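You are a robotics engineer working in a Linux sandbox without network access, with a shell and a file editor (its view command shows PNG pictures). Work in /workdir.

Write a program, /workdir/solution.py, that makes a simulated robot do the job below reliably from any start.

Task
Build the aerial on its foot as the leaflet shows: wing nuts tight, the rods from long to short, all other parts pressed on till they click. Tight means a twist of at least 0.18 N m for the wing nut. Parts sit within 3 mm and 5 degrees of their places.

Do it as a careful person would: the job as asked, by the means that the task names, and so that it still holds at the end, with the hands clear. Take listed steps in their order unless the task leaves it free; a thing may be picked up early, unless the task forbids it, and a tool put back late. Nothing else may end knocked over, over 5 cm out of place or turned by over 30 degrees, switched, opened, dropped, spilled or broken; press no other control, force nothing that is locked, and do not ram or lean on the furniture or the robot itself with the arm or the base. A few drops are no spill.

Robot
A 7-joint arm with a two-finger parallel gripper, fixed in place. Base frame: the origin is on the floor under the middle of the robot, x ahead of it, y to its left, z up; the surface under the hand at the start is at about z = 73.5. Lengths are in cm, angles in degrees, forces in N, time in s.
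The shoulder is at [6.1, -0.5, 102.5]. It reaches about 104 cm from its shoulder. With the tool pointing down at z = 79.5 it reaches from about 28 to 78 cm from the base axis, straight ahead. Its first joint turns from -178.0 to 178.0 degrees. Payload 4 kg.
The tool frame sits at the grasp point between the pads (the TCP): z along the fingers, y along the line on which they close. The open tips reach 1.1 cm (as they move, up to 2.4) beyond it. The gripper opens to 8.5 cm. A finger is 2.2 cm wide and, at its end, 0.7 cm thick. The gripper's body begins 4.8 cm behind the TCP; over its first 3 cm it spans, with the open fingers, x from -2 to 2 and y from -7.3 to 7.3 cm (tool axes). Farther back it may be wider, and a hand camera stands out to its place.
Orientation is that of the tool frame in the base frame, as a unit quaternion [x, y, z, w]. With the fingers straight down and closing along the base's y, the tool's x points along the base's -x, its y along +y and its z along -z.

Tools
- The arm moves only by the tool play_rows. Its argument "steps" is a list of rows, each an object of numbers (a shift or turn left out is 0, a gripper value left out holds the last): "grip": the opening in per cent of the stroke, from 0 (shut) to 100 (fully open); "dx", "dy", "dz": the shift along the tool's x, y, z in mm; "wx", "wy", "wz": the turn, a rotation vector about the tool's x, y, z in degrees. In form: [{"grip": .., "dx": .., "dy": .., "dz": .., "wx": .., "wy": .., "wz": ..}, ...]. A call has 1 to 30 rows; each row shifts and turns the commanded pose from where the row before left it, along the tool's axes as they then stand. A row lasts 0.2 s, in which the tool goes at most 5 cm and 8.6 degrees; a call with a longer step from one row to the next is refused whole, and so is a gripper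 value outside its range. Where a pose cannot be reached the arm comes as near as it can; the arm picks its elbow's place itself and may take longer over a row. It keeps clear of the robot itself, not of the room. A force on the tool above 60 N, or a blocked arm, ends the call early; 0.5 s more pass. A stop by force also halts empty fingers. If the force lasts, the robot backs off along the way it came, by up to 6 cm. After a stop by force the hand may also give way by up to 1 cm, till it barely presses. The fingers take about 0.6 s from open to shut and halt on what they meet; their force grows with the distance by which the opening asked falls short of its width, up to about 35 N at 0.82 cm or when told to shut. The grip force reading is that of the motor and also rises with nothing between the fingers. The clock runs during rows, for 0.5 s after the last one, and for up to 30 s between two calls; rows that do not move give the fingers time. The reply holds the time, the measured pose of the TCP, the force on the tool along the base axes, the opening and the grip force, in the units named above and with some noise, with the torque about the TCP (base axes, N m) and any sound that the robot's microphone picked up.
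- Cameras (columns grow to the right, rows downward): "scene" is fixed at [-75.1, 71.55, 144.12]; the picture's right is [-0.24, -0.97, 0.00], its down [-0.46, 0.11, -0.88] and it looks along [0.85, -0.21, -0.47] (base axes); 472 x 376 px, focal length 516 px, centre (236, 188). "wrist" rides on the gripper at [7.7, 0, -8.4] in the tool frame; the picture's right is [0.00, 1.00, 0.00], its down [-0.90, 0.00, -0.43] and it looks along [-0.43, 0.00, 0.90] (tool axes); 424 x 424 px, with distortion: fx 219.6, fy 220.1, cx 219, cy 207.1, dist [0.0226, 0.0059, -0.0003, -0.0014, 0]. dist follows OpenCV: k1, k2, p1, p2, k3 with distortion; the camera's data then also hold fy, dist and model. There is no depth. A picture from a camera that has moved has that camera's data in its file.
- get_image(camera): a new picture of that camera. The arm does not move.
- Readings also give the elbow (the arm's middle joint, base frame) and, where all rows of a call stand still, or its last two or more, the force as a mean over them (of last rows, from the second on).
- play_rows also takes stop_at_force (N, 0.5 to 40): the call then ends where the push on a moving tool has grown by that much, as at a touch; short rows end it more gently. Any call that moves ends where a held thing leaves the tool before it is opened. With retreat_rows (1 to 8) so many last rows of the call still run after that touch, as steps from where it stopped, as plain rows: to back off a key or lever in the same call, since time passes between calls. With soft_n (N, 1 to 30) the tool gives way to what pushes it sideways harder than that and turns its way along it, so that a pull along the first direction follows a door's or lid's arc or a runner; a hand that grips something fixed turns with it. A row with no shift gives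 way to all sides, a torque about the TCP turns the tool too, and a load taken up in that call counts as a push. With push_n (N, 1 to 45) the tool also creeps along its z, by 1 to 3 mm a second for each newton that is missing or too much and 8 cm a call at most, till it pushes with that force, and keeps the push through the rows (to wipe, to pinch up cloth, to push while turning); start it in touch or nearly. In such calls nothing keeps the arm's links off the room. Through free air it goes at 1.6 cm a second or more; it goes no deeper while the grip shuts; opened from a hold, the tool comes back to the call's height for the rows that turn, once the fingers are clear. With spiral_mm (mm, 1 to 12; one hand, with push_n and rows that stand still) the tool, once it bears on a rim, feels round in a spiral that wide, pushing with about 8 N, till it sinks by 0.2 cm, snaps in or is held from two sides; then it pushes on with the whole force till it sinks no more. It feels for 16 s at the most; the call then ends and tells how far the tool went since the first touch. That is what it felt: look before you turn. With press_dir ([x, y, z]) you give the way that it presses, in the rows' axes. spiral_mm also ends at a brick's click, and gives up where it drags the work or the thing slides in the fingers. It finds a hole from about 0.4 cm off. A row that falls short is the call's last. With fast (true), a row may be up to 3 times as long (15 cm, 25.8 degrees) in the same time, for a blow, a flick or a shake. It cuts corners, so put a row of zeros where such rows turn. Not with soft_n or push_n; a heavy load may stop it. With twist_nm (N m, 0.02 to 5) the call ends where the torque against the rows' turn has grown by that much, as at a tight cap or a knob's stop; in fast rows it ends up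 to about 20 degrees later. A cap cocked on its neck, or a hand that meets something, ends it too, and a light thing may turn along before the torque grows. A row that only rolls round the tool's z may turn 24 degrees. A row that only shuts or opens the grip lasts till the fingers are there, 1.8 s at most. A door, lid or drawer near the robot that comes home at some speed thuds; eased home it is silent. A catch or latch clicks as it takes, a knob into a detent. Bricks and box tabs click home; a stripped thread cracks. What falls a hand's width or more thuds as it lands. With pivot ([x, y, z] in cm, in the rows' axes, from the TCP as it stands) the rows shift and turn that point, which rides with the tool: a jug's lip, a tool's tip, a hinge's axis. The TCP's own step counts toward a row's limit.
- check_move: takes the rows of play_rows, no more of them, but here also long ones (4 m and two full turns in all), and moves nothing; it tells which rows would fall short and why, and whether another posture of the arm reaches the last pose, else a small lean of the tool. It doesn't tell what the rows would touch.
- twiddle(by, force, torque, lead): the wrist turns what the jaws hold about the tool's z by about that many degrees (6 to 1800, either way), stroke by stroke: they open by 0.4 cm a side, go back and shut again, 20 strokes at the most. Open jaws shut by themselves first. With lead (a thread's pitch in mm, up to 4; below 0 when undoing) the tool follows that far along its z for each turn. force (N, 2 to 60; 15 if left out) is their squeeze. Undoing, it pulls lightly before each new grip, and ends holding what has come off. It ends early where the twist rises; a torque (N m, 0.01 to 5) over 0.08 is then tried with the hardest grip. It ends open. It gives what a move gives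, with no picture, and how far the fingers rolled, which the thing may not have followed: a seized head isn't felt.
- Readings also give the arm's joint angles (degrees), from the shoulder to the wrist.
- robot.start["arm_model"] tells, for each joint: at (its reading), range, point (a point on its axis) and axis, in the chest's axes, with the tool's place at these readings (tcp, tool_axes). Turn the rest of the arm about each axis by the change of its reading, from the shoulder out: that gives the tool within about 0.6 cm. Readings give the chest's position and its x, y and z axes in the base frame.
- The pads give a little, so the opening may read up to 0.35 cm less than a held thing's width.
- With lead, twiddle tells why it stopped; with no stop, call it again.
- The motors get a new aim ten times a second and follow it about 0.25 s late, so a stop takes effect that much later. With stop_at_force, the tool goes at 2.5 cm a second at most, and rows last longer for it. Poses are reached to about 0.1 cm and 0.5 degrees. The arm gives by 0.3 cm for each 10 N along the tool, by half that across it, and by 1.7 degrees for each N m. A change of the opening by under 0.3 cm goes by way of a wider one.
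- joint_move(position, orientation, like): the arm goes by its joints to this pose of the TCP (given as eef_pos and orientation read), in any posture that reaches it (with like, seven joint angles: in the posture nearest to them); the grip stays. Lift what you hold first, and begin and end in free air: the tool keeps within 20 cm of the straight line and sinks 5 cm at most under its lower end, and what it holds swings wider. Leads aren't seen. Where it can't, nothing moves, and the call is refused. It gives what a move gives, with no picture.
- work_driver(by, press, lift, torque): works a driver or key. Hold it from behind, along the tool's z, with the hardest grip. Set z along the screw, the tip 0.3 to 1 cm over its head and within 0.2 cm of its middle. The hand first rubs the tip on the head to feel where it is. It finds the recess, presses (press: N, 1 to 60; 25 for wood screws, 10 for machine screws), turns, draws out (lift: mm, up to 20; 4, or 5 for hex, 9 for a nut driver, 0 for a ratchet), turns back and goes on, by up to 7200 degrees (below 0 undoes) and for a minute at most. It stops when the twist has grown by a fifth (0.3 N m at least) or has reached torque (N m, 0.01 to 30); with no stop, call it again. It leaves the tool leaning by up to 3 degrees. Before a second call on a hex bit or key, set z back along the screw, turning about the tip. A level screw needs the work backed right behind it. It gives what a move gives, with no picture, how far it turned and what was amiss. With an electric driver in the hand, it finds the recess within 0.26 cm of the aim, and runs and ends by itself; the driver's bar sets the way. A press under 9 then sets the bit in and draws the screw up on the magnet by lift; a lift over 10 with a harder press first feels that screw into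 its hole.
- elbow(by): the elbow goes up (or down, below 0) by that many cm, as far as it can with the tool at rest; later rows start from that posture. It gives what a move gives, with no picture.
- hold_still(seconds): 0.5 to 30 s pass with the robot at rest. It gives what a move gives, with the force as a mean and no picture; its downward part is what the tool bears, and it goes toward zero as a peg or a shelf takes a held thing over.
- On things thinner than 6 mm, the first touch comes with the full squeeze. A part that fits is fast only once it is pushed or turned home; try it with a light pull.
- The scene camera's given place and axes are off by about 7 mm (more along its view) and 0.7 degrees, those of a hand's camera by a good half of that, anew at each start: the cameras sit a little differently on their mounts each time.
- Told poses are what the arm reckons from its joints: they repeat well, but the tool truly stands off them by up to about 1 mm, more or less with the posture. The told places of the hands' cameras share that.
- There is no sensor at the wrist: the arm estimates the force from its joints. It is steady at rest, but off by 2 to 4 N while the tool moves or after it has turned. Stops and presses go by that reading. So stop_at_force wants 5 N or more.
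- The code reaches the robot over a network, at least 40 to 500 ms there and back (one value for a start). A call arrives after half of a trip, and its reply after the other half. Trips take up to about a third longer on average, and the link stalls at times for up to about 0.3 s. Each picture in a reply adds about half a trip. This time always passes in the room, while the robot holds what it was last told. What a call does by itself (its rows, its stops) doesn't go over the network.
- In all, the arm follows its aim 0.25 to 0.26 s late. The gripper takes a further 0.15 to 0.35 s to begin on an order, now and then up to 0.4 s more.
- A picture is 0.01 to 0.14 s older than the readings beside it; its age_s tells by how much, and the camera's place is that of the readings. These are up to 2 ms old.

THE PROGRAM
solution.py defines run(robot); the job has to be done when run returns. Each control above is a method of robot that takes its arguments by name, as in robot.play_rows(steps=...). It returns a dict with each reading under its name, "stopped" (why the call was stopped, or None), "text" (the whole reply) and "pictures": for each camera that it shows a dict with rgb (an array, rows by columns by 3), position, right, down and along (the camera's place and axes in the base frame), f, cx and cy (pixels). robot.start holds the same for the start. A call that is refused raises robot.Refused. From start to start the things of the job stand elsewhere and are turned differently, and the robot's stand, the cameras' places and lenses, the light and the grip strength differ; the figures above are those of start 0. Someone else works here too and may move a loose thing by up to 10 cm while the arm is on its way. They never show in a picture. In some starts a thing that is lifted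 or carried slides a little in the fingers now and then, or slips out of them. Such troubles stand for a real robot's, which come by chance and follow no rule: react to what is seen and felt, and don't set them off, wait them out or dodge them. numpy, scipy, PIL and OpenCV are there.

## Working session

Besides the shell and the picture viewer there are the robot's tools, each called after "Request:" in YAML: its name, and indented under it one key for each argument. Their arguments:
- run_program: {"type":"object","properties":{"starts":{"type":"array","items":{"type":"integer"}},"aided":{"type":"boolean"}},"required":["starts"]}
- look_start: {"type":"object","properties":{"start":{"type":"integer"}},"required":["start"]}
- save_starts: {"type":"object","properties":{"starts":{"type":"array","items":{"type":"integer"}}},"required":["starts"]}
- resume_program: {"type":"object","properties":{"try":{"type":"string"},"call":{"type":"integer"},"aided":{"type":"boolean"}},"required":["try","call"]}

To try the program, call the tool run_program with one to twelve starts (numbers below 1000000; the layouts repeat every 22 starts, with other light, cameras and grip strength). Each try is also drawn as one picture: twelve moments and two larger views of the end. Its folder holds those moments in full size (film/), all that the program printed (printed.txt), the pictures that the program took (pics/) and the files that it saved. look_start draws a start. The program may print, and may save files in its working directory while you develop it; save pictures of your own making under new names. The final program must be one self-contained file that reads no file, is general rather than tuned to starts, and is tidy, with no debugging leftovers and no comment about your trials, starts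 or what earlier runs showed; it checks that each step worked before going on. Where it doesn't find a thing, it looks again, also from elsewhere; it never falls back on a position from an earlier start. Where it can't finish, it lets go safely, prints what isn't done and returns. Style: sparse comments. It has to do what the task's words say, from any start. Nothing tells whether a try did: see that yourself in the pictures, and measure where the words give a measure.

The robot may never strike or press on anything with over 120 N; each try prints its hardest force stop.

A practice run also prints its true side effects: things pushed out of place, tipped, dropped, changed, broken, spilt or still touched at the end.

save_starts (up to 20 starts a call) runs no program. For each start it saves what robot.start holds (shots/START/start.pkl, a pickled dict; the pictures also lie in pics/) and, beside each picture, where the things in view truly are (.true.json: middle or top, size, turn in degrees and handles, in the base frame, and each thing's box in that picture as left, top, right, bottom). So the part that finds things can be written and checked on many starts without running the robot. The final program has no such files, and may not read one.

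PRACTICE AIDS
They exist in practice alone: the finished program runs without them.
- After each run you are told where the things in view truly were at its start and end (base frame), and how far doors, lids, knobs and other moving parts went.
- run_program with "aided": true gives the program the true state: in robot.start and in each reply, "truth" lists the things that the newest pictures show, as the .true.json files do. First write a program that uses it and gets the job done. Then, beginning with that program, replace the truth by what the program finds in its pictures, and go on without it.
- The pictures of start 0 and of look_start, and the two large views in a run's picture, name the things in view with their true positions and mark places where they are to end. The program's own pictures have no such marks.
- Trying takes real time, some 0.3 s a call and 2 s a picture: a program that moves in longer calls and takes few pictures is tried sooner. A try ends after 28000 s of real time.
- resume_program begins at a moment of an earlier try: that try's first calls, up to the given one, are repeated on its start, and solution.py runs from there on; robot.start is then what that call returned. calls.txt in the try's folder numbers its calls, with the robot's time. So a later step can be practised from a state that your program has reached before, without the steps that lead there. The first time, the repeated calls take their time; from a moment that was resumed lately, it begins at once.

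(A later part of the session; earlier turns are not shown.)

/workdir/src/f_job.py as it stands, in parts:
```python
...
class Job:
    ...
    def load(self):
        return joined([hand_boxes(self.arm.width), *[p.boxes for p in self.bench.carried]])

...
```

```bash
cd /workdir && cat src/f_job.py
```

```text
# ---------------------------------------------------------------- job

IN_HAND = np.array([.3, .1, .01, .05, .05, 1])
SLIPPED = np.array([1, .1, .5, .05, 15, 1])
SEATED = np.array([.3, .3, .02, .03, .03, 2])
MISSES = (0, 0), (0, 0), (.07, 0), (-.07, 0), (0, .06), (0, -.06), (.15, 0), (-.15, 0)
PARENTS = {saddle: None, boom: saddle, plate: None, nut: None, balun: dipole, cover: dipole}
THREAD, PITCH, TIGHT, PAST_WINGS = .6, .1, .33, 3.6


class Job:
    def __init__(self, robot):
        self.arm, self.bench = Arm(robot), Bench()
        self.plan = Planner(self.arm, self.bench)
        self.grasp, self.tight = None, []

    def build(self):
        self.persist(self.get_bearings)
        self.persist(self.survey)
        for _ in range(3):
            while self.bench.todo:
                self.persist(self.next_step)
            self.persist(self.inspect)
            if not self.bench.todo:
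                return
        raise Trouble('parts keep coming off')

    def next_step(self):
        nuts = [p for p in self.bench.mounted if p.kind is nut]
        slack = [p for p in nuts if p not in self.tight]
        if len(nuts) == 2 and slack:
            return self.tighten(slack[-1])
        kind, place = self.bench.todo[0]
        if kind is boom:
            self.make_room()
        for _ in range(6):
            self.take(self.find(kind), True)
            if self.grasp.for_mounting:
                return self.mount(place)
            self.lay_down()
        raise Trouble(f'the {kind.name} does not come to lie upright')

    def persist(self, step, *arguments):
        for tries_left in range(7, -1, -1):
            try:
                self.recover()
                return step(*arguments)
            except Trouble as why:
                print(f'Trouble: {why}.')
                log('TROUBLE', why) #DEV
                if not tries_left:
                    raise

    def give_up(self):
        try:
            self.recover()
        except Trouble as why:
            print(f'The hand could not be freed: {why}.')
        print('Not mounted:', ', '.join(kind.name for kind, _ in self.bench.todo) or 'nothing')
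        print(f'Wing nuts tight: {len(self.tight)} of 2')

    # ---- moving

    @property
    def load(self):
        return joined([hand_boxes(self.arm.width), *[p.boxes for p in self.bench.carried]])

    def rise(self):
        here = self.arm.aim
        above = self.plan.above(here, self.load)
        if above[2, 3] > here[2, 3] + 1:
            self.arm.go(backed(here, min(STAND_OFF, above[2, 3] - here[2, 3])), above)

    def travel(self, T):
        self.rise()
        for V, joints in self.plan.route(T, self.load):
            self.arm.jump(V, joints)

    def view(self, eye, yaw=180, pitch=-15):
        """A shot from this camera position, with yaw counted from the direction away from the robot."""
        T = pointing_down(eye, bearing(eye - self.arm.shoulder) + yaw, pitch) @ pose(-self.arm.eye[:3, 3])
        self.travel(self.arm.pulled_in(T))
        return self.arm.shot()

    # ---- looking round

    def find_foot(self):
        arm, bench = self.arm, self.bench
        heading = bearing((arm.pose if bench.foot is None else bench.foot)[:3, 3] - arm.shoulder)
        for aside in (0, 35, -35, 70, -70):
            eye = arm.shoulder + apply(turn((heading + aside) * Z), 50 * X)
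            if bench.spot_foot(self.view(np.r_[eye[:2], bench.level + 44])):
                return
        raise Trouble("the aerial's foot is not in sight")

    def get_bearings(self):
        """Finds the foot, calibrates the camera on it, feels for its height and maps the board."""
        arm, bench, camera = self.arm, self.bench, self.arm.camera
        arm.grip(FULL_OPEN)
        self.find_foot()
        overview = self.view(apply(bench.foot, (0, -2, 51)))
        camera.white = np.median(sample(overview.rgb, overview.project(apply(bench.foot, 9 * circle(40)))[None])[0], 0)
        heading, shots = bearing(bench.foot[:3, 3] - arm.shoulder), []
        for yaw, aside in ((215, 7), (280, -6), (145, -7), (80, 6)):
            eye = apply(pose(bench.foot[:3, 3], (heading + yaw) * Z), (-7, aside, 26))
            shots.append(self.view(eye, yaw, 0))
        bench.foot = calibrated_foot(camera, bench.foot, shots)

        touch = pointing_down(apply(bench.foot, (5.2, 0, DISC_HEIGHT + tip(0))), bearing(-bench.foot[:3, 0]))
        self.travel(self.plan.above(touch, hand_boxes(0)))
        arm.grip(0)
        arm.go(raised(touch, 8))
        if not bench.track_foot(arm.shot()):
            raise Trouble('the foot has been moved')
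        arm.feel(-7.2 * Z, .4)
        if not .4 < arm.feel(-1.8 * Z) < 1.6:
            raise Trouble('the foot is not felt where it is seen')
        log('touch', arm.pose[2, 3] - touch[2, 3], arm.reading['contact_force'], camera.seat) #DEV
        bench.level += arm.pose[2, 3] - touch[2, 3]
        bench.foot[2, 3] = bench.level
        self.rise()
        bench.foot = calibrated_foot(camera, bench.foot, shots)
        bench.map_board(overview)
        log('bearings', Part(None, bench.foot), camera.seat, camera.white, 2 * norm(bench.board[:3, :2], axis=0)) #DEV

    def viewpoints(self):
        bench = self.bench
        bench.surveys += 1
        shift = .1 * np.sin(2 * (bench.surveys - 1))
        spots = [(s * u + shift, s * .45 + shift, 1) for s in (-1, 1) for u in (-.9, -.3, .3, .9)]
        return apply(bench.board, spots) + 30 * Z

    def survey(self):
        self.arm.grip(FULL_OPEN)
        self.bench.search([self.view(eye) for eye in self.viewpoints()])
        log('survey', *self.bench.loose) #DEV

    def find(self, kind):
        """The handiest loose part of a kind; looks over the bench again if none is on record."""
        bench = self.bench
        if kind not in [p.kind for p in bench.loose]:
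            bench.loose = [p for p in bench.loose if bench.wanted([p.kind]) >= 0]
            here, shots = self.arm.pose[:3, 3], []
            self.arm.grip(FULL_OPEN)
            for eye in sorted(self.viewpoints(), key=lambda e: norm(e - here)):
                shots.append(self.view(eye))
                bench.search(shots[-1:], shots[:-1], LIKELY)
                if kind in [p.kind for p in bench.loose]:
                    break
            else:
                bench.search(shots)
        parts = [p for p in bench.loose if p.kind is kind]
        if not parts:
            raise Trouble(f'no {kind.name} is in sight')
        return min(parts, key=lambda p: norm(p.middle - self.arm.shoulder))

    def glance(self, near):
        """A shot that also brings the record of the parts round a point up to date."""
        shot = self.arm.shot(self.bench.carried)
        self.bench.review(shot, near)
        self.bench.search([shot], least=LIKELY)
        return shot

    # ---- taking and laying down

    def choose_grasp(self, part, for_mounting):
        return for_mounting and self.plan.direct(part, part) or self.plan.for_moving(part)

    def approach(self, part, for_mounting):
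        """Brings the open fingers just short of a part, measuring it on the way; returns the grasp."""
        arm, bench, plan = self.arm, self.bench, self.plan
        kind, grasp = part.kind, self.choose_grasp(part, for_mounting)
        over = pointing_down(part.middle, bearing(arm.shoulder - part.middle), -20)
        self.travel(plan.lookout(part.pose @ grasp.hold if grasp else over))
        shots = [self.glance(part.middle)]
        for _ in range(5):
            before = part.pose
            if not bench.confirm(part, shots[:3]) or part.kind is not kind:
                bench.search(shots[:1], least=LIKELY)
                raise Trouble(f'the {kind.name} is not where it was seen')
            if not grasp or np.greater(apart(before, part.pose), (.4, 4)).any():
                grasp = self.choose_grasp(part, for_mounting)
            if not grasp:
                return None
            T = part.pose @ grasp.hold
            near, above = backed(T, STAND_OFF), plan.above(T, grasp.hand(0))
            if np.less(apart(arm.pose, near), (1, 7)).all():
                return grasp
            self.rise()
            if np.greater(apart(arm.pose, above), (12, 25)).any():
                self.travel(above)
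            arm.grip(grasp.opening)
            arm.go(above, near)
            shots.insert(0, arm.shot())
        raise Trouble(f'the {kind.name} looks different each time')

    def take(self, part, for_mounting):
        """Lifts a part, or else the neighbour that hems it in."""
        arm, bench = self.arm, self.bench
        grasp = self.approach(part, for_mounting)
        if not grasp:
            others = [p for p in bench.loose if p is not part and gap(p.boxes, part.boxes) < 3]
            hemmed, part = part, min(others, key=lambda p: gap(p.boxes, part.boxes), default=None)
            grasp = part and self.approach(part, False)
            if not grasp:
                bench.loose.remove(hemmed)
                raise Trouble(f'the fingers cannot get at the {hemmed.kind.name}')
        T = part.pose @ grasp.hold
        log('take', part, 'mount' if grasp.for_mounting else 'move', grasp.width, grasp.opening, angle(T[:3, 2], -Z), arm.joints) #DEV
        if abs(arm.width - grasp.opening) > .2:
            arm.grip(grasp.opening)
        arm.go(backed(T, 2.6))
        if arm.feel(2.6 * T[:3, 2], .4) > .2:
            raise Trouble(f'the fingers met something beside the {part.kind.name}')
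        off = (inv(arm.pose) @ T)[:3, 3] * (1, 0, 1)
        if abs(arm.grip(0) - grasp.width) > .35:
            log('width', arm.width) #DEV
            arm.grip(grasp.opening)
            raise Trouble(f'the fingers missed the {part.kind.name}')
        bench.loose.remove(part)
        bench.carried, self.grasp = [Part(part.kind, pose(off) @ inv(grasp.hold))], grasp
        arm.go(raised(T, LIFT), self.plan.above(T, self.load))

    def lay_down(self):
        arm, bench, grasp = self.arm, self.bench, self.grasp
        kind = bench.carried[0].kind
        for _ in range(3):
            part = Part(kind, self.plan.free_place(kind, grasp))
            T = part.pose @ grasp.hold
            self.travel(self.plan.above(T, self.load))
            self.glance(part.middle)
            if gap(part.boxes, bench.clutter()) > 2:
                break
        arm.go(raised(T, LIFT))
        arm.feel(-LIFT * Z, .3)
        self.let_go()
        bench.loose.append(part)
        self.rise()
        log('laid', part) #DEV

    def let_go(self):
        self.arm.grip(self.arm.width + .9)
        self.bench.carried = []

    def recover(self):
        """Gets back to an empty hand at a safe height."""
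        if self.bench.carried and self.arm.grip(0) < .2:
            self.bench.carried = []
        self.rise()
        if self.bench.carried:
            self.lay_down()

    def make_room(self):
        """Moves away the parts that the aerial would hang over by the time they are needed."""
        kinds = [kind for kind, _ in LEAFLET]
        for _ in kinds:
            for part in self.bench.loose:
                aerial = finished_aerial(kinds.index(part.kind) + kinds.count(part.kind) - 1)
                under = gap(raised(part.boxes, 7), self.bench.aerial(aerial), 10.) < 9
                if under and part.kind is not boom and not self.plan.direct(part, part, aerial, 1.2):
                    self.take(part, False)
                    self.lay_down()
                    break
            else:
                return

    # ---- mounting

    def measure_held(self, shots):
        part, views = self.bench.carried[0], [s.in_tool_frame() for s in shots]
        shape = part.kind.shape
        fit = Fit(shape, part.pose, views, IN_HAND)
        slipped = Fit(shape, part.pose, views[:1], SLIPPED, reaches=(12, 8, 5, 3, 2, 2))
        log('held', fit.score, slipped.score, delta(fit.pose @ self.grasp.hold), delta(slipped.pose @ self.grasp.hold)) #DEV
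        if fit.score < max(.3, slipped.score - .15):
            raise Trouble(f'the {part.kind.name} has slid in the fingers')
        part.pose = fit.pose

    def measure_seat(self, kind, seat, shots):
        """Where a part is to end, going by the thing that it is put onto."""
        bench = self.bench
        parent = next((p for p in bench.mounted if p.kind is PARENTS.get(kind, boom)), None)
        shape, base = (parent.kind.shape, parent.pose) if parent else (FOOT, np.eye(4))
        blockers = [bench.foot @ p.boxes for p in bench.mounted if p is not parent]
        fit = Fit(shape, slid(shape, bench.foot @ base, shots[-1], .4, blockers)[1], shots, SEATED, blockers)
        log('seat', fit.score, delta(inv(bench.foot @ seat) @ fit.pose @ inv(base) @ seat)) #DEV
        if fit.score < .35:
            raise Trouble(f'the seat of the {kind.name} is not seen')
        return fit.pose @ inv(base) @ seat

    def hover(self, T):
        """Goes above a tool pose given in the foot's frame, following the foot if it has been moved."""
        bench = self.bench
        for _ in range(3):
            self.travel(self.plan.above(bench.foot @ T, self.load))
            shot = self.arm.shot(bench.carried)
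            if bench.track_foot(shot):
                return shot
            self.find_foot()
        raise Trouble('the foot does not stay put')

    def mount(self, place):
        arm, bench = self.arm, self.bench
        part = bench.carried[0]
        kind = part.kind
        # The camera goes on the far side; with a nut the wrist starts wound back for a half turn.
        seats = [pose(place, yaw * Z) for yaw in {boom: (0,), nut: (90, 270)}.get(kind, (0, 180))]
        seat = max(seats, key=lambda S: (S @ self.grasp.hold)[:3, 0] @ (-1, 1, 0))
        shots = [self.hover(seat @ self.grasp.hold)]
        gap_above = kind.stroke + .5
        T = bench.foot @ seat @ inv(part.pose)
        arm.go(raised(T, gap_above + 1.5))
        arm.feel(-1.5 * Z, .3)
        for miss in MISSES:
            shots = [arm.shot(bench.carried), shots[-1]]
            self.measure_held(shots)
            T = self.measure_seat(kind, seat, shots) @ inv(part.pose)
            arm.go(raised(T, gap_above - .1) @ pose((*miss, 0)))
            if self.push_home(kind, T[2, 3]):
                break
            arm.go(raised(arm.aim, T[2, 3] + gap_above - arm.aim[2, 3]), step=.5)
        else:
            raise Trouble(f'the {kind.name} does not go on')
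        if kind is nut:
            # The plate rocks on the boom, so the first nut only goes down till the plate is level.
            bench.carried, second = [], any(p.kind is nut for p in bench.mounted)
            self.run_down(np.r_[(T @ part.pose)[:2, 3], T[2, 3]], 360 * THREAD / PITCH + (1080 if second else -90))
        else:
            self.let_go()
            self.rise()
            if not bench.sits(Part(kind, seat), [arm.shot()]):
                raise Trouble(f'the {kind.name} is not in its place')
        bench.mounted.append(Part(kind, seat))
        log('MOUNTED', Part(kind, bench.foot @ seat)) #DEV

    def push_home(self, kind, height):
        """Lowers the held part till the tool is at this height; tells whether it went home."""
        arm = self.arm
        arm.heard = ''
        height += THREAD * (kind is nut)
        if arm.pose[2, 3] > height + 2:
            if arm.feel(-.9 * Z) > .1 or arm.feel((height + .3 - arm.pose[2, 3]) * Z, .3) > .1:
                log('rim', arm.pose[2, 3] - height, arm.reading['contact_force']) #DEV
                return False
        arm.feel((height - .3 - arm.pose[2, 3]) * Z, until='snap')
        log('down', arm.pose[2, 3] - height, arm.reading['contact_force'], arm.heard) #DEV
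        if not kind.clicks:
            return abs(arm.pose[2, 3] - height) < .22
        for force in (6, 8.5):
            if 'snap' not in arm.heard and arm.pose[2, 3] < height + .35:
                arm.call('play_rows', steps=[{}] * 8, push_n=force)
                log('push', arm.pose[2, 3] - height, arm.reading['contact_force'], arm.heard) #DEV
        return 'snap' in arm.heard

    def inspect(self):
        """Looks over the aerial from two sides and strikes off what neither shows in its place."""
        bench = self.bench
        self.arm.grip(FULL_OPEN)
        shots = [self.view(apply(bench.foot, (u, 2, 34))) for u in (-9, 9)]
        bench.track_foot(shots[0])
        bench.mounted = [p for p in bench.mounted if not p.kind.clicks or bench.sits(p, shots)]

    # ---- wing nuts

    def wind_back(self, stud):
        if self.arm.wound < -45:
            self.arm.grip(PAST_WINGS)
            self.arm.roll(-180, stud)

    def seize_hub(self, stud):
        for _ in range(7):
            self.wind_back(stud)
            if 1 < self.arm.grip(0) < 1.7:
                return True
            self.arm.grip(PAST_WINGS)
            self.arm.roll(30, stud)
        return False

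    def run_down(self, stud, degrees):
        """Spins a nut by its wing tips, so lightly that the fingers slip off once it is snug."""
        arm, turned = self.arm, 0
        while turned < degrees - 1:
            self.wind_back(stud + max(THREAD - PITCH * turned / 360, 0) * Z)
            by = min(degrees - turned, arm.wound + 90)
            turned += by
            place = stud + max(THREAD - PITCH * turned / 360, 0) * Z
            if arm.grip(2.5) < 2.8 or arm.roll(by, place, twist_nm=.7) or arm.width < 2.8:
                log('snug', turned, arm.width, arm.reading['stopped']) #DEV
                if turned > 300 * THREAD / PITCH:
                    break
                if not self.seize_hub(place):
                    raise Trouble('the wing nut has come off its stud')
                arm.grip(PAST_WINGS)
                arm.roll(-90 if arm.wound < 0 else 90, place)
        arm.grip(PAST_WINGS)

    def tighten(self, part):
        """Turns a nut by its hub, a little at a time, till letting go takes enough torque off the hand."""
        arm, bench = self.arm, self.bench
        hold = max(mounting_grasps(nut), key=lambda g: -(part.pose @ g.hold)[0, 0]).hold
        shot = self.hover(part.pose @ hold)
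        T = self.measure_seat(nut, part.pose, [shot]) @ hold
        stud, torque = T[:3, 3], 1.
        arm.grip(PAST_WINGS)
        arm.go(raised(T, 2.5))
        if arm.feel(-2.5 * Z, .3) > .3:
            raise Trouble('the fingers met something beside the wing nut')
        for _ in range(60):
            if not self.seize_hub(stud):
                break
            arm.roll(40 if torque < .1 else 18, stud, step=6)
            loaded = arm.twist()
            arm.grip(2.4)
            torque = loaded - arm.twist()
            log('torque', torque, arm.wound) #DEV
            if torque > TIGHT:
                self.tight.append(part)
                return
        bench.mounted.remove(part)
        if 1 < arm.grip(0) < 1.7:
            self.grasp = Grasp(hold @ turn(90 * Z), nut.grips[1][2])
            bench.carried = [Part(nut, inv(self.grasp.hold))]
        else:
            arm.grip(PAST_WINGS)
        raise Trouble('the wing nut has not taken its thread')


def run(robot):
    job = Job(robot)
    try:
        job.build()
        print('The aerial is built.')
    except Trouble:
        job.give_up()
```

```bash
cd /workdir && ls runs ex dev && grep -l twiddle runs/*/calls.txt; grep -i -h "twiddle\|rolled" runs/*/printed.txt | cut -c1-330 | head -20
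```

```text
dev:
015_start20.npy
015_start8.npy
015_start9.npy
c1.py
c2.py
e0.npy
f1.py
geo.py
k1.py
lay.py
m1.py
m2.py
m3.py
p1.py
q1.py
t1.py
t2.py
t3.py
t4.py
t5.py
t6.py
t7.py
util.py

ex:
e1.py
e2.py
e3.py
e4.py
e5.py
e6.py
e7.py
e8.py
e9.py
lib0.py
lib1.py
x1.py

runs:
003_start13
004_start0
005_start0
006_start0
007_start0
008_start0
009_start0
010_start0
011_start0
012_start0
013_start0
014_start11
014_start13
014_start2
014_start3
015_start20
015_start8
015_start9
016_start0
016_start1
016_start17
017_start0
018_start0
018_start1
018_start17
runs/007_start0/calls.txt
runs/008_start0/calls.txt
runs/009_start0/calls.txt
runs/010_start0/calls.txt
runs/011_start0/calls.txt
runs/012_start0/calls.txt
runs/013_start0/calls.txt
tw 173.8 [43.42, 35.31, 87.66] F [-0.3, -1.9, 1.3] T [0.27, 0.26, 0.02] w 4.4 0.0  ['mean force: [-0.06, -1.88, 1.44]', 'fingers rolled: 360.0', 'strokes: 3']
tw 234.4 [43.39, 35.32, 87.56] F [-0.7, -2.8, 2.0] T [0.49, 0.11, 0.14] w 4.4 0.0  ['mean force: [-0.55, -2.8, 2.0]', 'fingers rolled: 720.0', 'strokes: 6']
tw 81.2 240.5 [43.42, 35.39, 87.08] F [0.4, -1.5, 0.9] T [0.09, -0.05, -0.12] w 2.04 0.1  ['mean force: [0.35, -1.4, 1.18]', 'fingers rolled: 720.0', 'strokes: 5']
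tw 135.8 277.1 [43.37, 35.32, 86.93] F [-1.4, 0.5, 0.9] T [-0.32, -0.03, 0.0] w 4.28 0.0  ['mean force: [-1.41, 0.4, 0.75]', 'fingers rolled: 540.0', 'strokes: 4']
tw 25.5 234.0 [43.43, 35.35, 87.55] F [-0.2, -2.5, -2.0] T [0.44, -0.09, 0.1] w 4.4 0.1  ['mean force: [0.23, -2.57, -1.87]', 'fingers rolled: 830.0', 'strokes: 6']
tw 25.3 328.2 [46.89, 38.88, 87.41] F [-0.1, -1.0, -2.2] T [-0.03, -0.33, -0.03] w 4.4 0.1  ['mean force: [0.39, -0.97, -2.33]', 'fingers rolled: 1010.0', 'strokes: 6']
tw 35.0 399.9 [46.95, 38.95, 87.06] F [-1.4, -0.7, -0.5] T [-0.14, -0.23, 0.14] w 4.4 0.0  ['mean force: [-1.58, -0.28, -0.65]', 'fingers rolled: 890.0', 'strokes: 6']
tw 134.7 429.8 [46.92, 38.93, 86.99] F [-1.4, -1.2, -0.4] T [0.04, -0.29, 0.2] w 4.4 0.2  ['mean force: [-1.51, -0.98, -0.77]', 'fingers rolled: 260.0', 'strokes: 3']
tw 27.2 500.0 [43.45, 35.38, 87.28] F [-1.0, -0.8, -1.8] T [0.06, -0.29, -0.11] w 4.4 0.1  ['mean force: [-1.0, -0.94, -1.58]', 'fingers rolled: 900.0', 'strokes: 6']
tw -152.8 533.6 [43.39, 35.34, 87.03] F [-0.5, 0.3, 1.6] T [-0.19, 0.11, -0.41] w 1.4 34.7 the grip shut on nothing ['mean force: [-0.64, 0.26, 1.64]', 'fingers rolled: 180.0', 'strokes: 2']
fingers rolled: 180.0
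tw -72.9 543.1 [46.67, 38.79, 87.77] F [-1.9, -0.7, 2.7] T [0.16, -0.24, 0.18] w 0.0 27.5 the jaws are shut, and hold nothing ['mean force: [-1.91, -0.75, 2.78]', 'fingers rolled: 0.0', 'strokes: 0']
fingers rolled: 0.0
tw -32.9 551.6 [43.37, 35.29, 87.14] F [-0.4, -0.7, 1.2] T [0.09, -0.08, 0.0] w 0.0 28.0 the jaws are shut, and hold nothing ['mean force: [-0.33, -0.5, 1.12]', 'fingers rolled: 0.0', 'strokes: 0']
fingers rolled: 0.0
```

```bash
cd /workdir && grep -n "nut\|snug\|torque" runs/018_start1/log.txt | cut -c1-150 | head -50; grep -n "MOUNTED\|TROUBLE\|HEARD" runs/018_start1/log.txt | cut -c1-130
```

```text
80: 407 #51 snug 1084.75 2.37 stopped in row 4: the held thing left the tool; the commanded pose is now the measured one
81: 420 #51 snug 1294.80 2.48 stopped in row 4: the held thing left the tool; the commanded pose is now the measured one
82: 427 #51 snug 1355.43 2.37 stopped in row 3: the held thing left the tool; the commanded pose is now the measured one
83: 442 #51 snug 1481.94 2.83 stopped in row 6: the held thing left the tool; the commanded pose is now the measured one
84: 454 #51 snug 1571.60 2.37 stopped in row 3: the held thing left the tool; the commanded pose is now the measured one
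85: 463 #51 snug 1720.94 2.48 stopped in row 7: the held thing left the tool; the commanded pose is now the measured one
86: 476 #51 snug 1830.73 2.39 stopped in row 3: the held thing left the tool; the commanded pose is now the measured one
96: 586 #55 snug 1623.58 2.37 stopped in row 7: the held thing left the tool; the commanded pose is now the measured one
97: 595 #55 snug 1768.20 2.48 stopped in row 6: the held thing left the tool; the commanded pose is now the measured one
98: 604 #55 snug 1909.59 2.48 stopped in row 3: the held thing left the tool; the commanded pose is now the measured one
103: 626 #56 torque -0.02 74.99
104: 633 #56 torque 0.11 35.03
105: 640 #56 torque 0.06 17.22
106: 648 #56 torque 0.00 -23.04
107: 655 #56 torque 0.07 -62.76
108: 667 #56 torque -0.03 77.26
109: 675 #56 torque -0.04 37.30
110: 682 #56 torque 0.09 -2.94
111: 690 #56 torque -0.01 -42.50
112: 697 #56 torque -0.15 -82.56
113: 710 #56 torque -0.01 57.33
114: 718 #56 torque 0.02 17.43
115: 725 #56 torque 0.04 -22.61
116: 733 #56 torque 0.13 -62.68
117: 745 #56 torque 0.13 99.29
118: 752 #56 torque 0.03 81.45
119: 760 #56 torque 0.00 41.59
120: 767 #56 torque 0.00 1.43
121: 775 #56 torque 0.08 -38.48
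122: 783 #56 torque -0.04 -78.53
123: 796 #56 torque 0.12 61.47
124: 802 #56 torque 0.15 43.72
125: 809 #56 torque 0.44 25.76
131: 844 #59 torque 0.65 75.58
19: 122 #19 MOUNTED <saddle 1.00 (43.0,32.9) t0 e0.00,-0.14,0.09 y0>
42: 237 #32 TROUBLE the fingers cannot get at the boom
56: 288 #41 MOUNTED <boom 1.00 (42.3,33.6) t0 e0.08,-0.13,0.09 y0>
68: 323 #46 MOUNTED <clamp  1.00 (43.0,32.7) t0 e0.02,-0.29,0.09 y0>
87: 477 #51 MOUNTED <wing n 1.00 (41.3,31.0) t0 e0.07,-0.24,-1.46 y0>
99: 606 #55 MOUNTED <wing n 1.00 (44.8,34.5) t0 e-0.02,-0.12,-1.55 y0 T3>
141: 878 #64 MOUNTED <dipole 1.00 (33.2,42.9) t0 e0.10,-0.14,-0.04 y0>
151: 908 #69 MOUNTED <reflec 1.00 (29.2,47.0) t0 e0.07,-0.17,0.01 y-0>
177:1106 #86 MOUNTED <balun 1.00 (33.2,42.9) t0 e0.08,-0.15,0.01 y-0>
189:1160 #93 HEARD pop, snap
192:1162 #94 MOUNTED <cover 1.00 (33.2,42.8) t0 e0.10,-0.15,-0.04 y-0>
202:1196 #99 MOUNTED <long r 1.00 (37.0,39.0) t0 e0.05,-0.13,0.01 y-1>
212:1228 #104 MOUNTED <long r 1.00 (39.9,35.9) t0 e0.07,-0.16,0.01 y-0>
222:1258 #109 MOUNTED <medium 1.00 (46.2,29.4) t0 e0.04,-0.12,0.01 y-0>
232:1287 #114 MOUNTED <medium 1.00 (49.3,26.2) t0 e0.00,-0.16,0.01 y-0>
242:1314 #119 MOUNTED <short  1.00 (52.3,23.1) t0 e0.02,-0.13,0.01 y-0>
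253:1360 #126 TROUBLE the short rod has slid in the fingers
258:1388 #129 HEARD thud
259:1388 #129 TROUBLE the held thing left the tool; the commanded pose is now the measured one
274:1451 #138 MOUNTED <short  1.00 (55.4,19.9) t0 e-0.02,-0.20,0.01 y-0>
```

```bash
cd /workdir && awk '$1>335 && $1<480' runs/018_start1/calls.log | sed 's/play_rows//; s/stopped in row/S/; s/the held thing left the tool; the commanded pose is/LEFT/; s/, /,/g' | cut -c1-170 | head -70
```

```text
335.9  1 0.0  [18.97,65.7,77.42] F [-0.1,-1.5,0.5] T [0.35,0.07,-0.04] w 2.97 31.7 j [78,65,-2,48,2,67,12]   
337.7  5   [18.96,65.74,91.88] F [0.0,-2.1,-1.7] T [0.58,0.12,-0.09] w 2.97 31.6 j [78,58,-2,36,2,87,12]   
342.7 joint_move 0   [41.27,30.92,91.93] F [1.5,1.1,0.0] T [0.11,0.35,0.0] w 2.97 32.0 j [40,29,-1,93,0,58,94]   
344.1  1   [41.3,30.86,90.24] F [-0.6,0.2,0.2] T [0.23,0.04,0.08] w 2.97 31.4 j [40,30,-1,95,1,56,94]   
346.1  6  {'stop_at_force': 7.0} [41.35,30.91,88.74] F [0.5,0.3,-1.1] T [-0.06,0.11,-0.05] w 2.97 31.9 j [40,31,-1,96,1,53,93]   
347.5  1   [41.35,31.01,88.67] F [1.0,0.0,0.0] T [0.0,0.21,-0.05] w 2.97 31.4 j [40,31,-1,96,1,53,94]   
350.1  12  {'stop_at_force': 6.0} [41.31,31.06,88.21] F [-0.8,-1.2,0.5] T [0.21,-0.09,0.04] w 2.97 31.7 j [40,32,-1,96,1,52,94]  S 9: the force on the tool changed by as 
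352.1  8  {'stop_at_force': 6.0} [41.31,31.07,88.28] F [0.7,2.3,0.5] T [-0.44,0.12,-0.16] w 2.97 31.7 j [40,32,-2,96,1,52,94]  S 6: the force on the tool changed by as mu
353.2  2   [41.33,31.02,88.64] F [0.2,0.9,-1.2] T [-0.16,0.14,-0.06] w 2.97 31.7 j [40,31,-2,96,1,53,94]   
354.6  1   [41.32,31.03,88.54] F [1.1,0.9,-1.6] T [-0.13,0.27,-0.08] w 2.97 31.8 j [40,31,-2,96,1,53,94]   
357.7  11  {'stop_at_force': 6.0} [41.24,31.08,87.73] F [-1.2,0.4,0.0] T [0.09,-0.26,0.07] w 2.97 31.8 j [40,32,-2,96,1,52,94]  S 11: the force on the tool changed by as 
358.9  2  {'stop_at_force': 6.0} [41.24,31.08,87.73] F [-2.9,1.4,2.3] T [-0.05,0.0,0.03] w 2.97 32.0 j [40,32,-2,96,1,52,94]   
360.4  1 29.41176470588235  [41.25,31.08,87.72] F [-1.9,1.2,1.9] T [0.02,0.11,-0.02] w 2.97 14.2 j [40,32,-2,96,1,52,94]   
363.9  9  {'twist_nm': 0.7} [41.16,31.21,87.66] F [-4.2,-0.5,-3.7] T [-0.03,-0.33,-0.08] w 2.97 13.4 j [77,43,60,98,-41,64,-54]   
365.6  1 42.35294117647059  [41.23,31.11,87.69] F [-2.2,-2.3,-0.2] T [0.03,-0.43,-0.07] w 3.63 0.0 j [77,43,60,98,-41,64,-54]   
368.7  8   [41.42,31.04,87.72] F [0.1,0.3,1.9] T [-0.32,-0.03,0.1] w 3.63 0.1 j [3,56,-74,95,56,74,44]   
370.1  1 29.41176470588235  [41.28,31.06,87.75] F [0.7,0.1,1.0] T [-0.3,0.11,0.15] w 2.97 15.1 j [3,55,-74,95,56,74,44]   
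373.1  8  {'twist_nm': 0.7} [41.14,31.22,87.64] F [-2.6,-1.1,-0.5] T [0.6,-0.38,-0.08] w 2.97 15.5 j [77,43,60,98,-42,64,-54]   
374.5  1 42.35294117647059  [41.28,31.04,87.64] F [-1.5,-1.4,-1.2] T [0.35,-0.48,-0.14] w 3.63 0.1 j [77,43,60,98,-41,64,-53]   
377.5  8   [41.27,31.06,87.68] F [-1.7,-0.9,-1.4] T [0.14,-0.42,-0.2] w 3.63 0.0 j [3,56,-74,95,56,74,43]   
378.8  1 29.41176470588235  [41.24,31.08,87.71] F [-1.2,0.1,1.0] T [-0.02,-0.29,-0.18] w 2.99 14.9 j [3,56,-74,95,56,74,44]   
381.7  8  {'twist_nm': 0.7} [41.16,31.2,87.55] F [1.6,-2.2,0.2] T [0.56,0.05,0.13] w 2.99 15.1 j [78,43,60,98,-42,64,-53]   
383.1  1 42.35294117647059  [41.27,31.06,87.55] F [-0.1,-2.3,1.6] T [0.29,-0.1,0.16] w 3.63 0.0 j [77,43,60,98,-42,64,-52]   
386.1  8   [41.26,31.03,87.57] F [0.0,-0.6,-0.3] T [0.13,0.3,0.23] w 3.63 0.1 j [3,56,-74,95,56,74,44]   
387.5  1 29.41176470588235  [41.25,31.08,87.59] F [-0.1,0.1,0.6] T [0.07,0.2,0.25] w 2.99 15.4 j [3,56,-74,95,56,74,44]   
390.5  8  {'twist_nm': 0.7} [41.15,31.19,87.51] F [-2.2,-2.1,-0.8] T [0.34,-0.24,-0.23] w 2.99 15.0 j [78,44,60,98,-42,64,-53]   
392.3  1 42.35294117647059  [41.25,31.07,87.53] F [-0.2,-2.3,-0.5] T [0.34,-0.15,-0.24] w 3.63 0.1 j [78,43,60,98,-42,64,-53]   
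395.3  8   [41.32,31.03,87.5] F [-0.7,0.8,0.4] T [0.06,-0.25,-0.23] w 3.63 0.0 j [3,56,-74,95,56,74,43]   
396.7  1 29.41176470588235  [41.25,31.1,87.52] F [-0.5,-0.1,0.2] T [0.2,-0.18,-0.24] w 2.99 15.6 j [3,56,-74,95,56,74,43]   
399.7  8  {'twist_nm': 0.7} [41.17,31.19,87.42] F [-1.0,-1.7,-0.9] T [0.2,-0.05,-0.26] w 2.99 15.2 j [77,44,60,98,-42,64,-53]   
401.0  1 42.35294117647059  [41.2,31.11,87.41] F [0.3,-3.3,-0.2] T [0.25,-0.1,-0.15] w 3.63 0.1 j [78,44,60,98,-42,64,-53]   
404.1  8   [41.28,31.0,87.39] F [2.3,0.3,0.5] T [-0.21,0.15,0.1] w 3.63 0.1 j [3,56,-74,95,56,74,44]   
405.4  1 29.41176470588235  [41.27,31.05,87.42] F [2.2,0.8,1.1] T [-0.21,0.06,0.12] w 2.99 15.5 j [3,56,-74,95,56,73,44]   
407.2  8  {'twist_nm': 0.7} [41.12,31.12,87.3] F [-0.4,-3.0,0.1] T [0.29,-0.02,-0.09] w 2.37 0.1 j [21,37,-32,96,22,54,10]  S 4: LEFT  
408.5  1 0.0  [41.19,31.13,87.27] F [0.4,-2.4,-0.3] T [0.23,-0.26,-0.09] w 1.31 31.7 j [21,37,-32,95,23,54,10]   
409.9  1 42.35294117647059  [41.14,31.03,87.27] F [-0.9,-3.0,0.0] T [0.39,-0.1,-0.08] w 3.63 0.1 j [21,37,-32,96,23,54,10]   
411.8  4   [41.22,31.02,87.42] F [-0.3,-3.9,-0.7] T [0.54,0.07,0.01] w 3.63 0.2 j [65,36,38,97,-26,56,-37]   
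412.8  1 42.35294117647059  [41.25,31.0,87.4] F [-0.5,-3.7,-1.5] T [0.48,0.03,0.0] w 3.63 0.1 j [65,36,38,97,-26,56,-37]   
416.0  8   [41.24,31.04,87.49] F [0.6,-0.4,0.1] T [0.21,0.18,-0.18] w 3.63 0.1 j [4,53,-70,95,52,71,76]   
417.3  1 29.41176470588235  [41.34,31.09,87.46] F [2.7,1.1,2.8] T [0.05,0.07,-0.16] w 2.88 9.0 j [4,53,-69,95,52,71,76]   
418.3  1 29.41176470588235  [41.33,31.09,87.46] F [3.2,1.1,2.8] T [0.05,0.07,-0.15] w 2.88 8.4 j [4,53,-69,95,52,71,76]   
420.1  10  {'twist_nm': 0.7} [41.18,31.05,87.19] F [-0.5,-2.5,-2.2] T [0.36,-0.11,0.03] w 2.48 0.0 j [25,36,-25,95,17,54,46]  S 4: LEFT  
421.4  1 0.0  [41.25,31.01,87.17] F [0.2,-2.0,-2.4] T [0.14,-0.1,0.03] w 1.31 32.3 j [25,36,-25,95,17,54,46]   
422.8  1 42.35294117647059  [41.22,31.03,87.16] F [-0.9,-2.0,-2.0] T [0.18,-0.1,0.0] w 3.63 0.1 j [25,36,-25,95,17,54,46]   
424.6  4   [41.26,31.12,87.43] F [-3.0,-4.5,-2.0] T [0.34,-0.48,0.13] w 3.63 0.1 j [69,38,45,97,-31,59,-2]   
425.9  1 29.41176470588235  [41.26,31.16,87.45] F [-2.6,-0.9,-3.2] T [0.24,-0.44,0.11] w 2.88 12.1 j [69,38,44,97,-31,59,-2]   
427.3  3  {'twist_nm': 0.7} [41.21,30.96,87.37] F [0.9,-0.6,0.8] T [0.21,0.28,-0.31] w 2.37 0.1 j [73,41,52,97,-36,61,-22]  S 3: LEFT  
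428.8  1 42.35294117647059  [41.23,31.02,87.42] F [0.0,0.2,1.8] T [0.14,0.18,-0.15] w 3.56 0.1 j [73,41,52,97,-36,62,-22]   
431.9  8   [41.28,31.13,87.41] F [1.9,3.7,3.5] T [-0.14,0.37,0.1] w 3.56 0.1 j [2,61,-80,94,60,80,77]   
433.4  1 0.0  [41.26,31.14,87.42] F [2.4,3.7,2.7] T [-0.08,0.42,0.08] w 1.29 31.9 j [2,61,-80,94,60,80,77]   
434.7  1 42.35294117647059  [41.26,31.14,87.42] F [2.3,3.2,1.6] T [-0.08,0.51,0.09] w 3.61 0.1 j [2,61,-80,94,60,80,77]   
436.6  4   [41.21,31.13,87.42] F [1.2,-0.2,1.5] T [0.21,0.39,-0.09] w 3.61 0.0 j [30,34,-17,95,11,53,27]   
437.9  1 29.41176470588235  [41.2,31.14,87.43] F [1.1,0.0,1.2] T [0.12,0.41,-0.09] w 2.88 11.9 j [30,34,-17,95,11,53,27]   
438.9  1 29.41176470588235  [41.19,31.14,87.43] F [1.3,0.1,1.3] T [0.1,0.42,-0.09] w 2.88 11.8 j [30,34,-17,95,11,53,27]   
441.7  6  {'twist_nm': 0.7} [41.21,31.23,87.47] F [-0.2,-0.3,-0.9] T [-0.01,-0.33,-0.04] w 2.83 0.1 j [84,57,81,97,-57,79,-41]  S 6: LEFT  
443.0  1 42.35294117647059  [41.23,31.24,87.48] F [0.1,-0.7,-0.6] T [0.07,-0.25,-0.11] w 3.61 0.1 j [84,57,81,97,-57,79,-41]   
446.1  8   [41.24,30.98,87.43] F [0.0,2.7,0.4] T [-0.33,-0.07,0.08] w 3.61 0.0 j [10,44,-52,95,38,62,57]   
447.4  1 0.0  [41.32,31.01,87.44] F [1.9,2.3,2.1] T [-0.4,-0.08,0.1] w 1.29 31.5 j [10,44,-52,94,38,62,57]   
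449.0  1 42.35294117647059  [41.25,31.02,87.43] F [0.5,1.3,1.0] T [-0.12,-0.03,0.18] w 3.61 0.1 j [10,44,-52,94,38,62,57]   
451.1  4   [41.22,31.05,87.48] F [-1.2,0.2,0.3] T [-0.05,-0.3,0.05] w 3.61 0.0 j [52,33,16,96,-11,53,10]   
452.4  1 29.41176470588235  [41.14,31.09,87.39] F [-2.0,1.7,1.1] T [-0.08,-0.04,-0.02] w 2.88 12.1 j [52,33,16,96,-11,53,10]   
453.8  4  {'twist_nm': 0.7} [41.16,30.96,87.37] F [-1.8,-0.1,-1.7] T [-0.05,-0.28,0.1] w 2.37 0.1 j [67,37,40,97,-28,57,-7]  S 3: LEFT  
455.1  1 0.0  [41.12,31.12,87.36] F [-1.3,3.1,-1.1] T [-0.02,-0.1,0.13] w 1.29 31.5 j [67,37,40,97,-28,57,-7]   
456.4  1 42.35294117647059  [41.17,30.93,87.39] F [0.4,-0.5,-1.0] T [0.0,0.04,0.19] w 3.61 0.1 j [67,36,40,98,-28,57,-6]   
458.3  4   [41.35,30.99,87.36] F [-0.6,0.7,-0.8] T [0.14,-0.17,-0.09] w 3.61 0.0 j [22,36,-30,95,21,54,41]   
459.6  1 29.41176470588235  [41.21,31.0,87.34] F [-1.9,0.9,0.2] T [-0.02,0.04,-0.03] w 2.88 9.2 j [22,36,-29,95,20,54,41]   
460.6  1 29.41176470588235  [41.22,31.0,87.34] F [-2.5,0.7,0.1] T [-0.01,0.01,-0.03] w 2.88 8.8 j [22,36,-29,95,20,54,41]   
463.3  7  {'twist_nm': 0.7} [41.21,31.2,87.41] F [-1.6,-0.7,-0.9] T [-0.1,-0.24,0.12] w 2.48 0.2 j [81,50,71,98,-50,71,-26]  S 7: LEFT  
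464.7  1 42.35294117647059  [41.26,31.14,87.41] F [-0.5,-0.1,-1.1] T [-0.2,-0.02,0.1] w 3.56 0.1 j [81,50,71,98,-50,71,-26]   
467.8  8   [41.3,30.98,87.3] F [2.8,2.2,0.1] T [-0.2,0.52,0.15] w 3.56 0.1 j [5,50,-63,95,47,66,70]   
```

```bash
cd /workdir && awk '$1>606 && $1<700' runs/018_start1/calls.log | sed 's/play_rows//; s/stopped in row/S/; s/the held thing left the tool; the commanded pose is/LEFT/; s/, /,/g' | grep -v "hold_still\| 28.23" | cut -c1-150 | head -32; grep "snug\|torque" runs/018_start0/log.txt runs/018_start17/log.txt | cut -d: -f2 | cut -c1-36 | paste - - - ; python3 -c "
import pickle; s=pickle.load(open('shots/0/start.pkl','rb')); print(s['arm_model']['range'])"
```

```text
606.2  1 42.35294117647059  [44.6,34.68,87.12] F [-0.5,-2.0,0.4] T [0.19,-0.16,0.06] w 3.68 0.1 j [32,39,-16,86,12,57,9]   
607.5  3   [44.57,34.63,91.42] F [-0.6,-1.6,0.6] T [-0.01,0.01,-0.09] w 3.68 0.0 j [32,36,-17,82,11,63,10]   
612.7 joint_move 0   [44.8,34.47,91.43] F [0.0,1.5,0.6] T [-0.36,0.12,0.12] w 3.68 0.0 j [41,35,0,83,0,62,94]   
614.0  1 42.35294117647059  [44.79,34.47,91.43] F [0.3,1.0,0.6] T [-0.27,0.15,0.14] w 3.68 0.1 j [41,35,0,83,0,62,94]   
615.0  1 42.35294117647059  [44.79,34.47,91.43] F [-0.1,1.0,0.6] T [-0.28,0.08,0.13] w 3.68 0.1 j [41,35,0,83,0,62,94]   
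616.0  1   [44.78,34.56,89.77] F [0.7,1.2,2.9] T [-0.09,0.08,-0.01] w 3.68 0.1 j [41,36,0,84,0,60,93]   
618.5  9  {'stop_at_force': 7.0} [44.75,34.5,87.16] F [1.0,0.4,-0.7] T [-0.26,0.12,0.11] w 3.68 0.0 j [41,38,-1,86,0,56,93]   
619.9  1 0.0  [44.85,34.53,87.25] F [3.2,1.0,-0.9] T [-0.24,0.1,0.09] w 1.29 31.8 j [41,38,0,86,0,56,93]   
621.5  4   [44.81,34.5,87.25] F [0.8,1.2,-1.2] T [-0.42,0.22,-0.07] w 1.29 32.1 j [45,38,5,86,-4,56,79]   
627.0  1 0.0  [44.81,34.5,87.25] F [0.1,-0.3,-1.6] T [-0.29,0.13,-0.03] w 1.29 31.3 j [45,38,6,86,-4,56,79]   
629.2  7   [44.7,34.5,87.23] F [-2.9,-3.2,-0.8] T [0.09,0.07,0.09] w 1.29 32.2 j [51,38,15,86,-11,57,44]   
634.7  1 0.0  [44.71,34.56,87.26] F [-3.3,-0.5,-1.5] T [-0.11,-0.19,-0.09] w 1.29 31.8 j [51,38,15,86,-11,57,44]   
636.3  4   [44.68,34.56,87.26] F [-3.3,-2.5,-1.5] T [-0.07,-0.05,-0.08] w 1.29 31.9 j [53,38,19,87,-14,57,29]   
641.6  1 0.0  [44.69,34.59,87.2] F [-2.7,-0.4,-2.1] T [0.08,-0.21,-0.2] w 1.29 31.5 j [54,39,20,87,-15,58,30]   
643.7  7   [44.65,34.64,87.2] F [-2.9,-1.1,-2.2] T [0.26,-0.06,-0.05] w 1.29 31.4 j [59,40,30,87,-22,59,-5]   
649.0  1 0.0  [44.76,34.67,87.24] F [-2.1,0.0,-2.2] T [0.26,-0.23,0.0] w 1.29 31.7 j [59,40,30,87,-22,59,-5]   
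651.1  7   [44.76,34.67,87.24] F [-0.2,0.8,-2.9] T [0.3,-0.2,0.18] w 1.29 31.9 j [65,42,41,87,-30,62,-38]   
656.3  1 42.35294117647059  [44.78,34.51,87.23] F [-0.4,-2.0,-2.9] T [0.11,-0.2,0.13] w 3.61 0.0 j [65,42,41,87,-30,62,-38]   
659.5  8   [44.81,34.5,87.23] F [-0.2,0.5,-0.2] T [-0.36,-0.08,0.01] w 3.61 0.1 j [11,53,-61,85,48,70,81]   
661.0  1 0.0  [44.85,34.63,87.23] F [0.8,3.7,-0.3] T [-0.47,-0.15,-0.09] w 1.29 31.4 j [11,53,-60,85,48,70,81]   
663.2  7   [44.79,34.57,87.21] F [0.9,0.7,-1.9] T [-0.4,-0.03,-0.05] w 1.29 31.9 j [14,48,-51,85,40,66,47]   
668.5  1 0.0  [44.79,34.57,87.21] F [0.7,-1.4,-1.7] T [-0.26,0.03,-0.04] w 1.29 31.6 j [14,48,-51,85,40,66,47]   
670.7  7   [44.73,34.56,87.19] F [-0.8,-1.2,-1.1] T [-0.13,-0.05,0.04] w 1.29 31.7 j [18,45,-42,85,32,62,12]   
676.2  1 0.0  [44.74,34.56,87.19] F [-0.3,-1.5,-1.7] T [0.04,-0.04,0.07] w 1.29 32.3 j [18,45,-42,85,32,62,12]   
678.5  7   [44.66,34.6,87.19] F [-3.6,-1.4,-2.6] T [0.11,0.01,-0.08] w 1.29 31.6 j [23,42,-32,85,25,60,-22]   
683.9  1 0.0  [44.72,34.61,87.21] F [-2.3,-0.8,-3.8] T [0.13,-0.1,-0.1] w 1.29 31.8 j [23,42,-32,85,24,60,-22]   
686.1  7   [44.7,34.66,87.21] F [-3.0,-1.3,-1.4] T [0.23,-0.15,-0.09] w 1.29 32.1 j [29,40,-21,85,16,58,-55]   
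691.3  1 0.0  [44.76,34.66,87.28] F [0.4,-0.7,-3.3] T [0.15,-0.12,-0.04] w 1.29 31.4 j [29,40,-21,85,16,58,-55]   
693.5  7   [44.76,34.65,87.27] F [-1.6,0.8,-2.0] T [0.04,-0.47,-0.03] w 1.29 31.7 j [34,39,-12,86,9,56,-89]   
698.7  1 42.35294117647059  [44.75,34.53,87.2] F [-1.3,-3.0,-2.6] T [0.15,-0.25,0.09] w 3.56 0.1 j [34,39,-12,86,9,56,-89]   
 468 #53 snug 1982.90 2.48 stopped i	 609 #57 snug 2342.62 2.44 stopped i	 635 #58 torque 0.00 74.79
 642 #58 torque -0.17 34.64	 649 #58 torque 0.22 -5.60	 655 #58 torque 0.37 -23.07
 676 #59 torque 0.00 44.85	 683 #59 torque -0.15 4.94	 690 #59 torque 0.04 -35.41
 696 #59 torque 0.05 -75.06	 707 #59 torque 0.15 65.02	 713 #59 torque 0.13 47.00
 720 #59 torque 0.08 28.71	 726 #59 torque 0.11 -11.08	 733 #59 torque 0.14 -29.19
 739 #59 torque 0.16 -46.92	 750 #59 torque 0.19 114.70	 757 #59 torque 0.25 96.80
 763 #59 torque 0.12 78.98	 769 #59 torque 0.21 60.78	 777 #59 torque 0.29 43.15
 783 #59 torque 0.43 25.25	 398 #51 snug 2070.00 2.52 stopped i	 523 #55 snug 2336.59 2.52 stopped i
 541 #56 torque 0.14 68.61	 546 #56 torque 0.19 50.45	 552 #56 torque 0.36 32.48
 570 #57 torque 0.13 37.14	 577 #57 torque 0.05 19.17	 583 #57 torque 0.05 -20.57
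 590 #57 torque 0.05 -60.33	 600 #57 torque 0.02 79.84	 607 #57 torque -0.10 39.34
 613 #57 torque 0.16 -0.51	 621 #57 torque 0.21 -18.49	 627 #57 torque 0.21 -36.61
 633 #57 torque 0.88 -54.56		
[[-175.0, 175.0], [-126.0, 126.0], [-175.0, 175.0], [2.0, 145.0], [-175.0, 175.0], [-117.0, 117.0], [-175.0, 175.0]]
```

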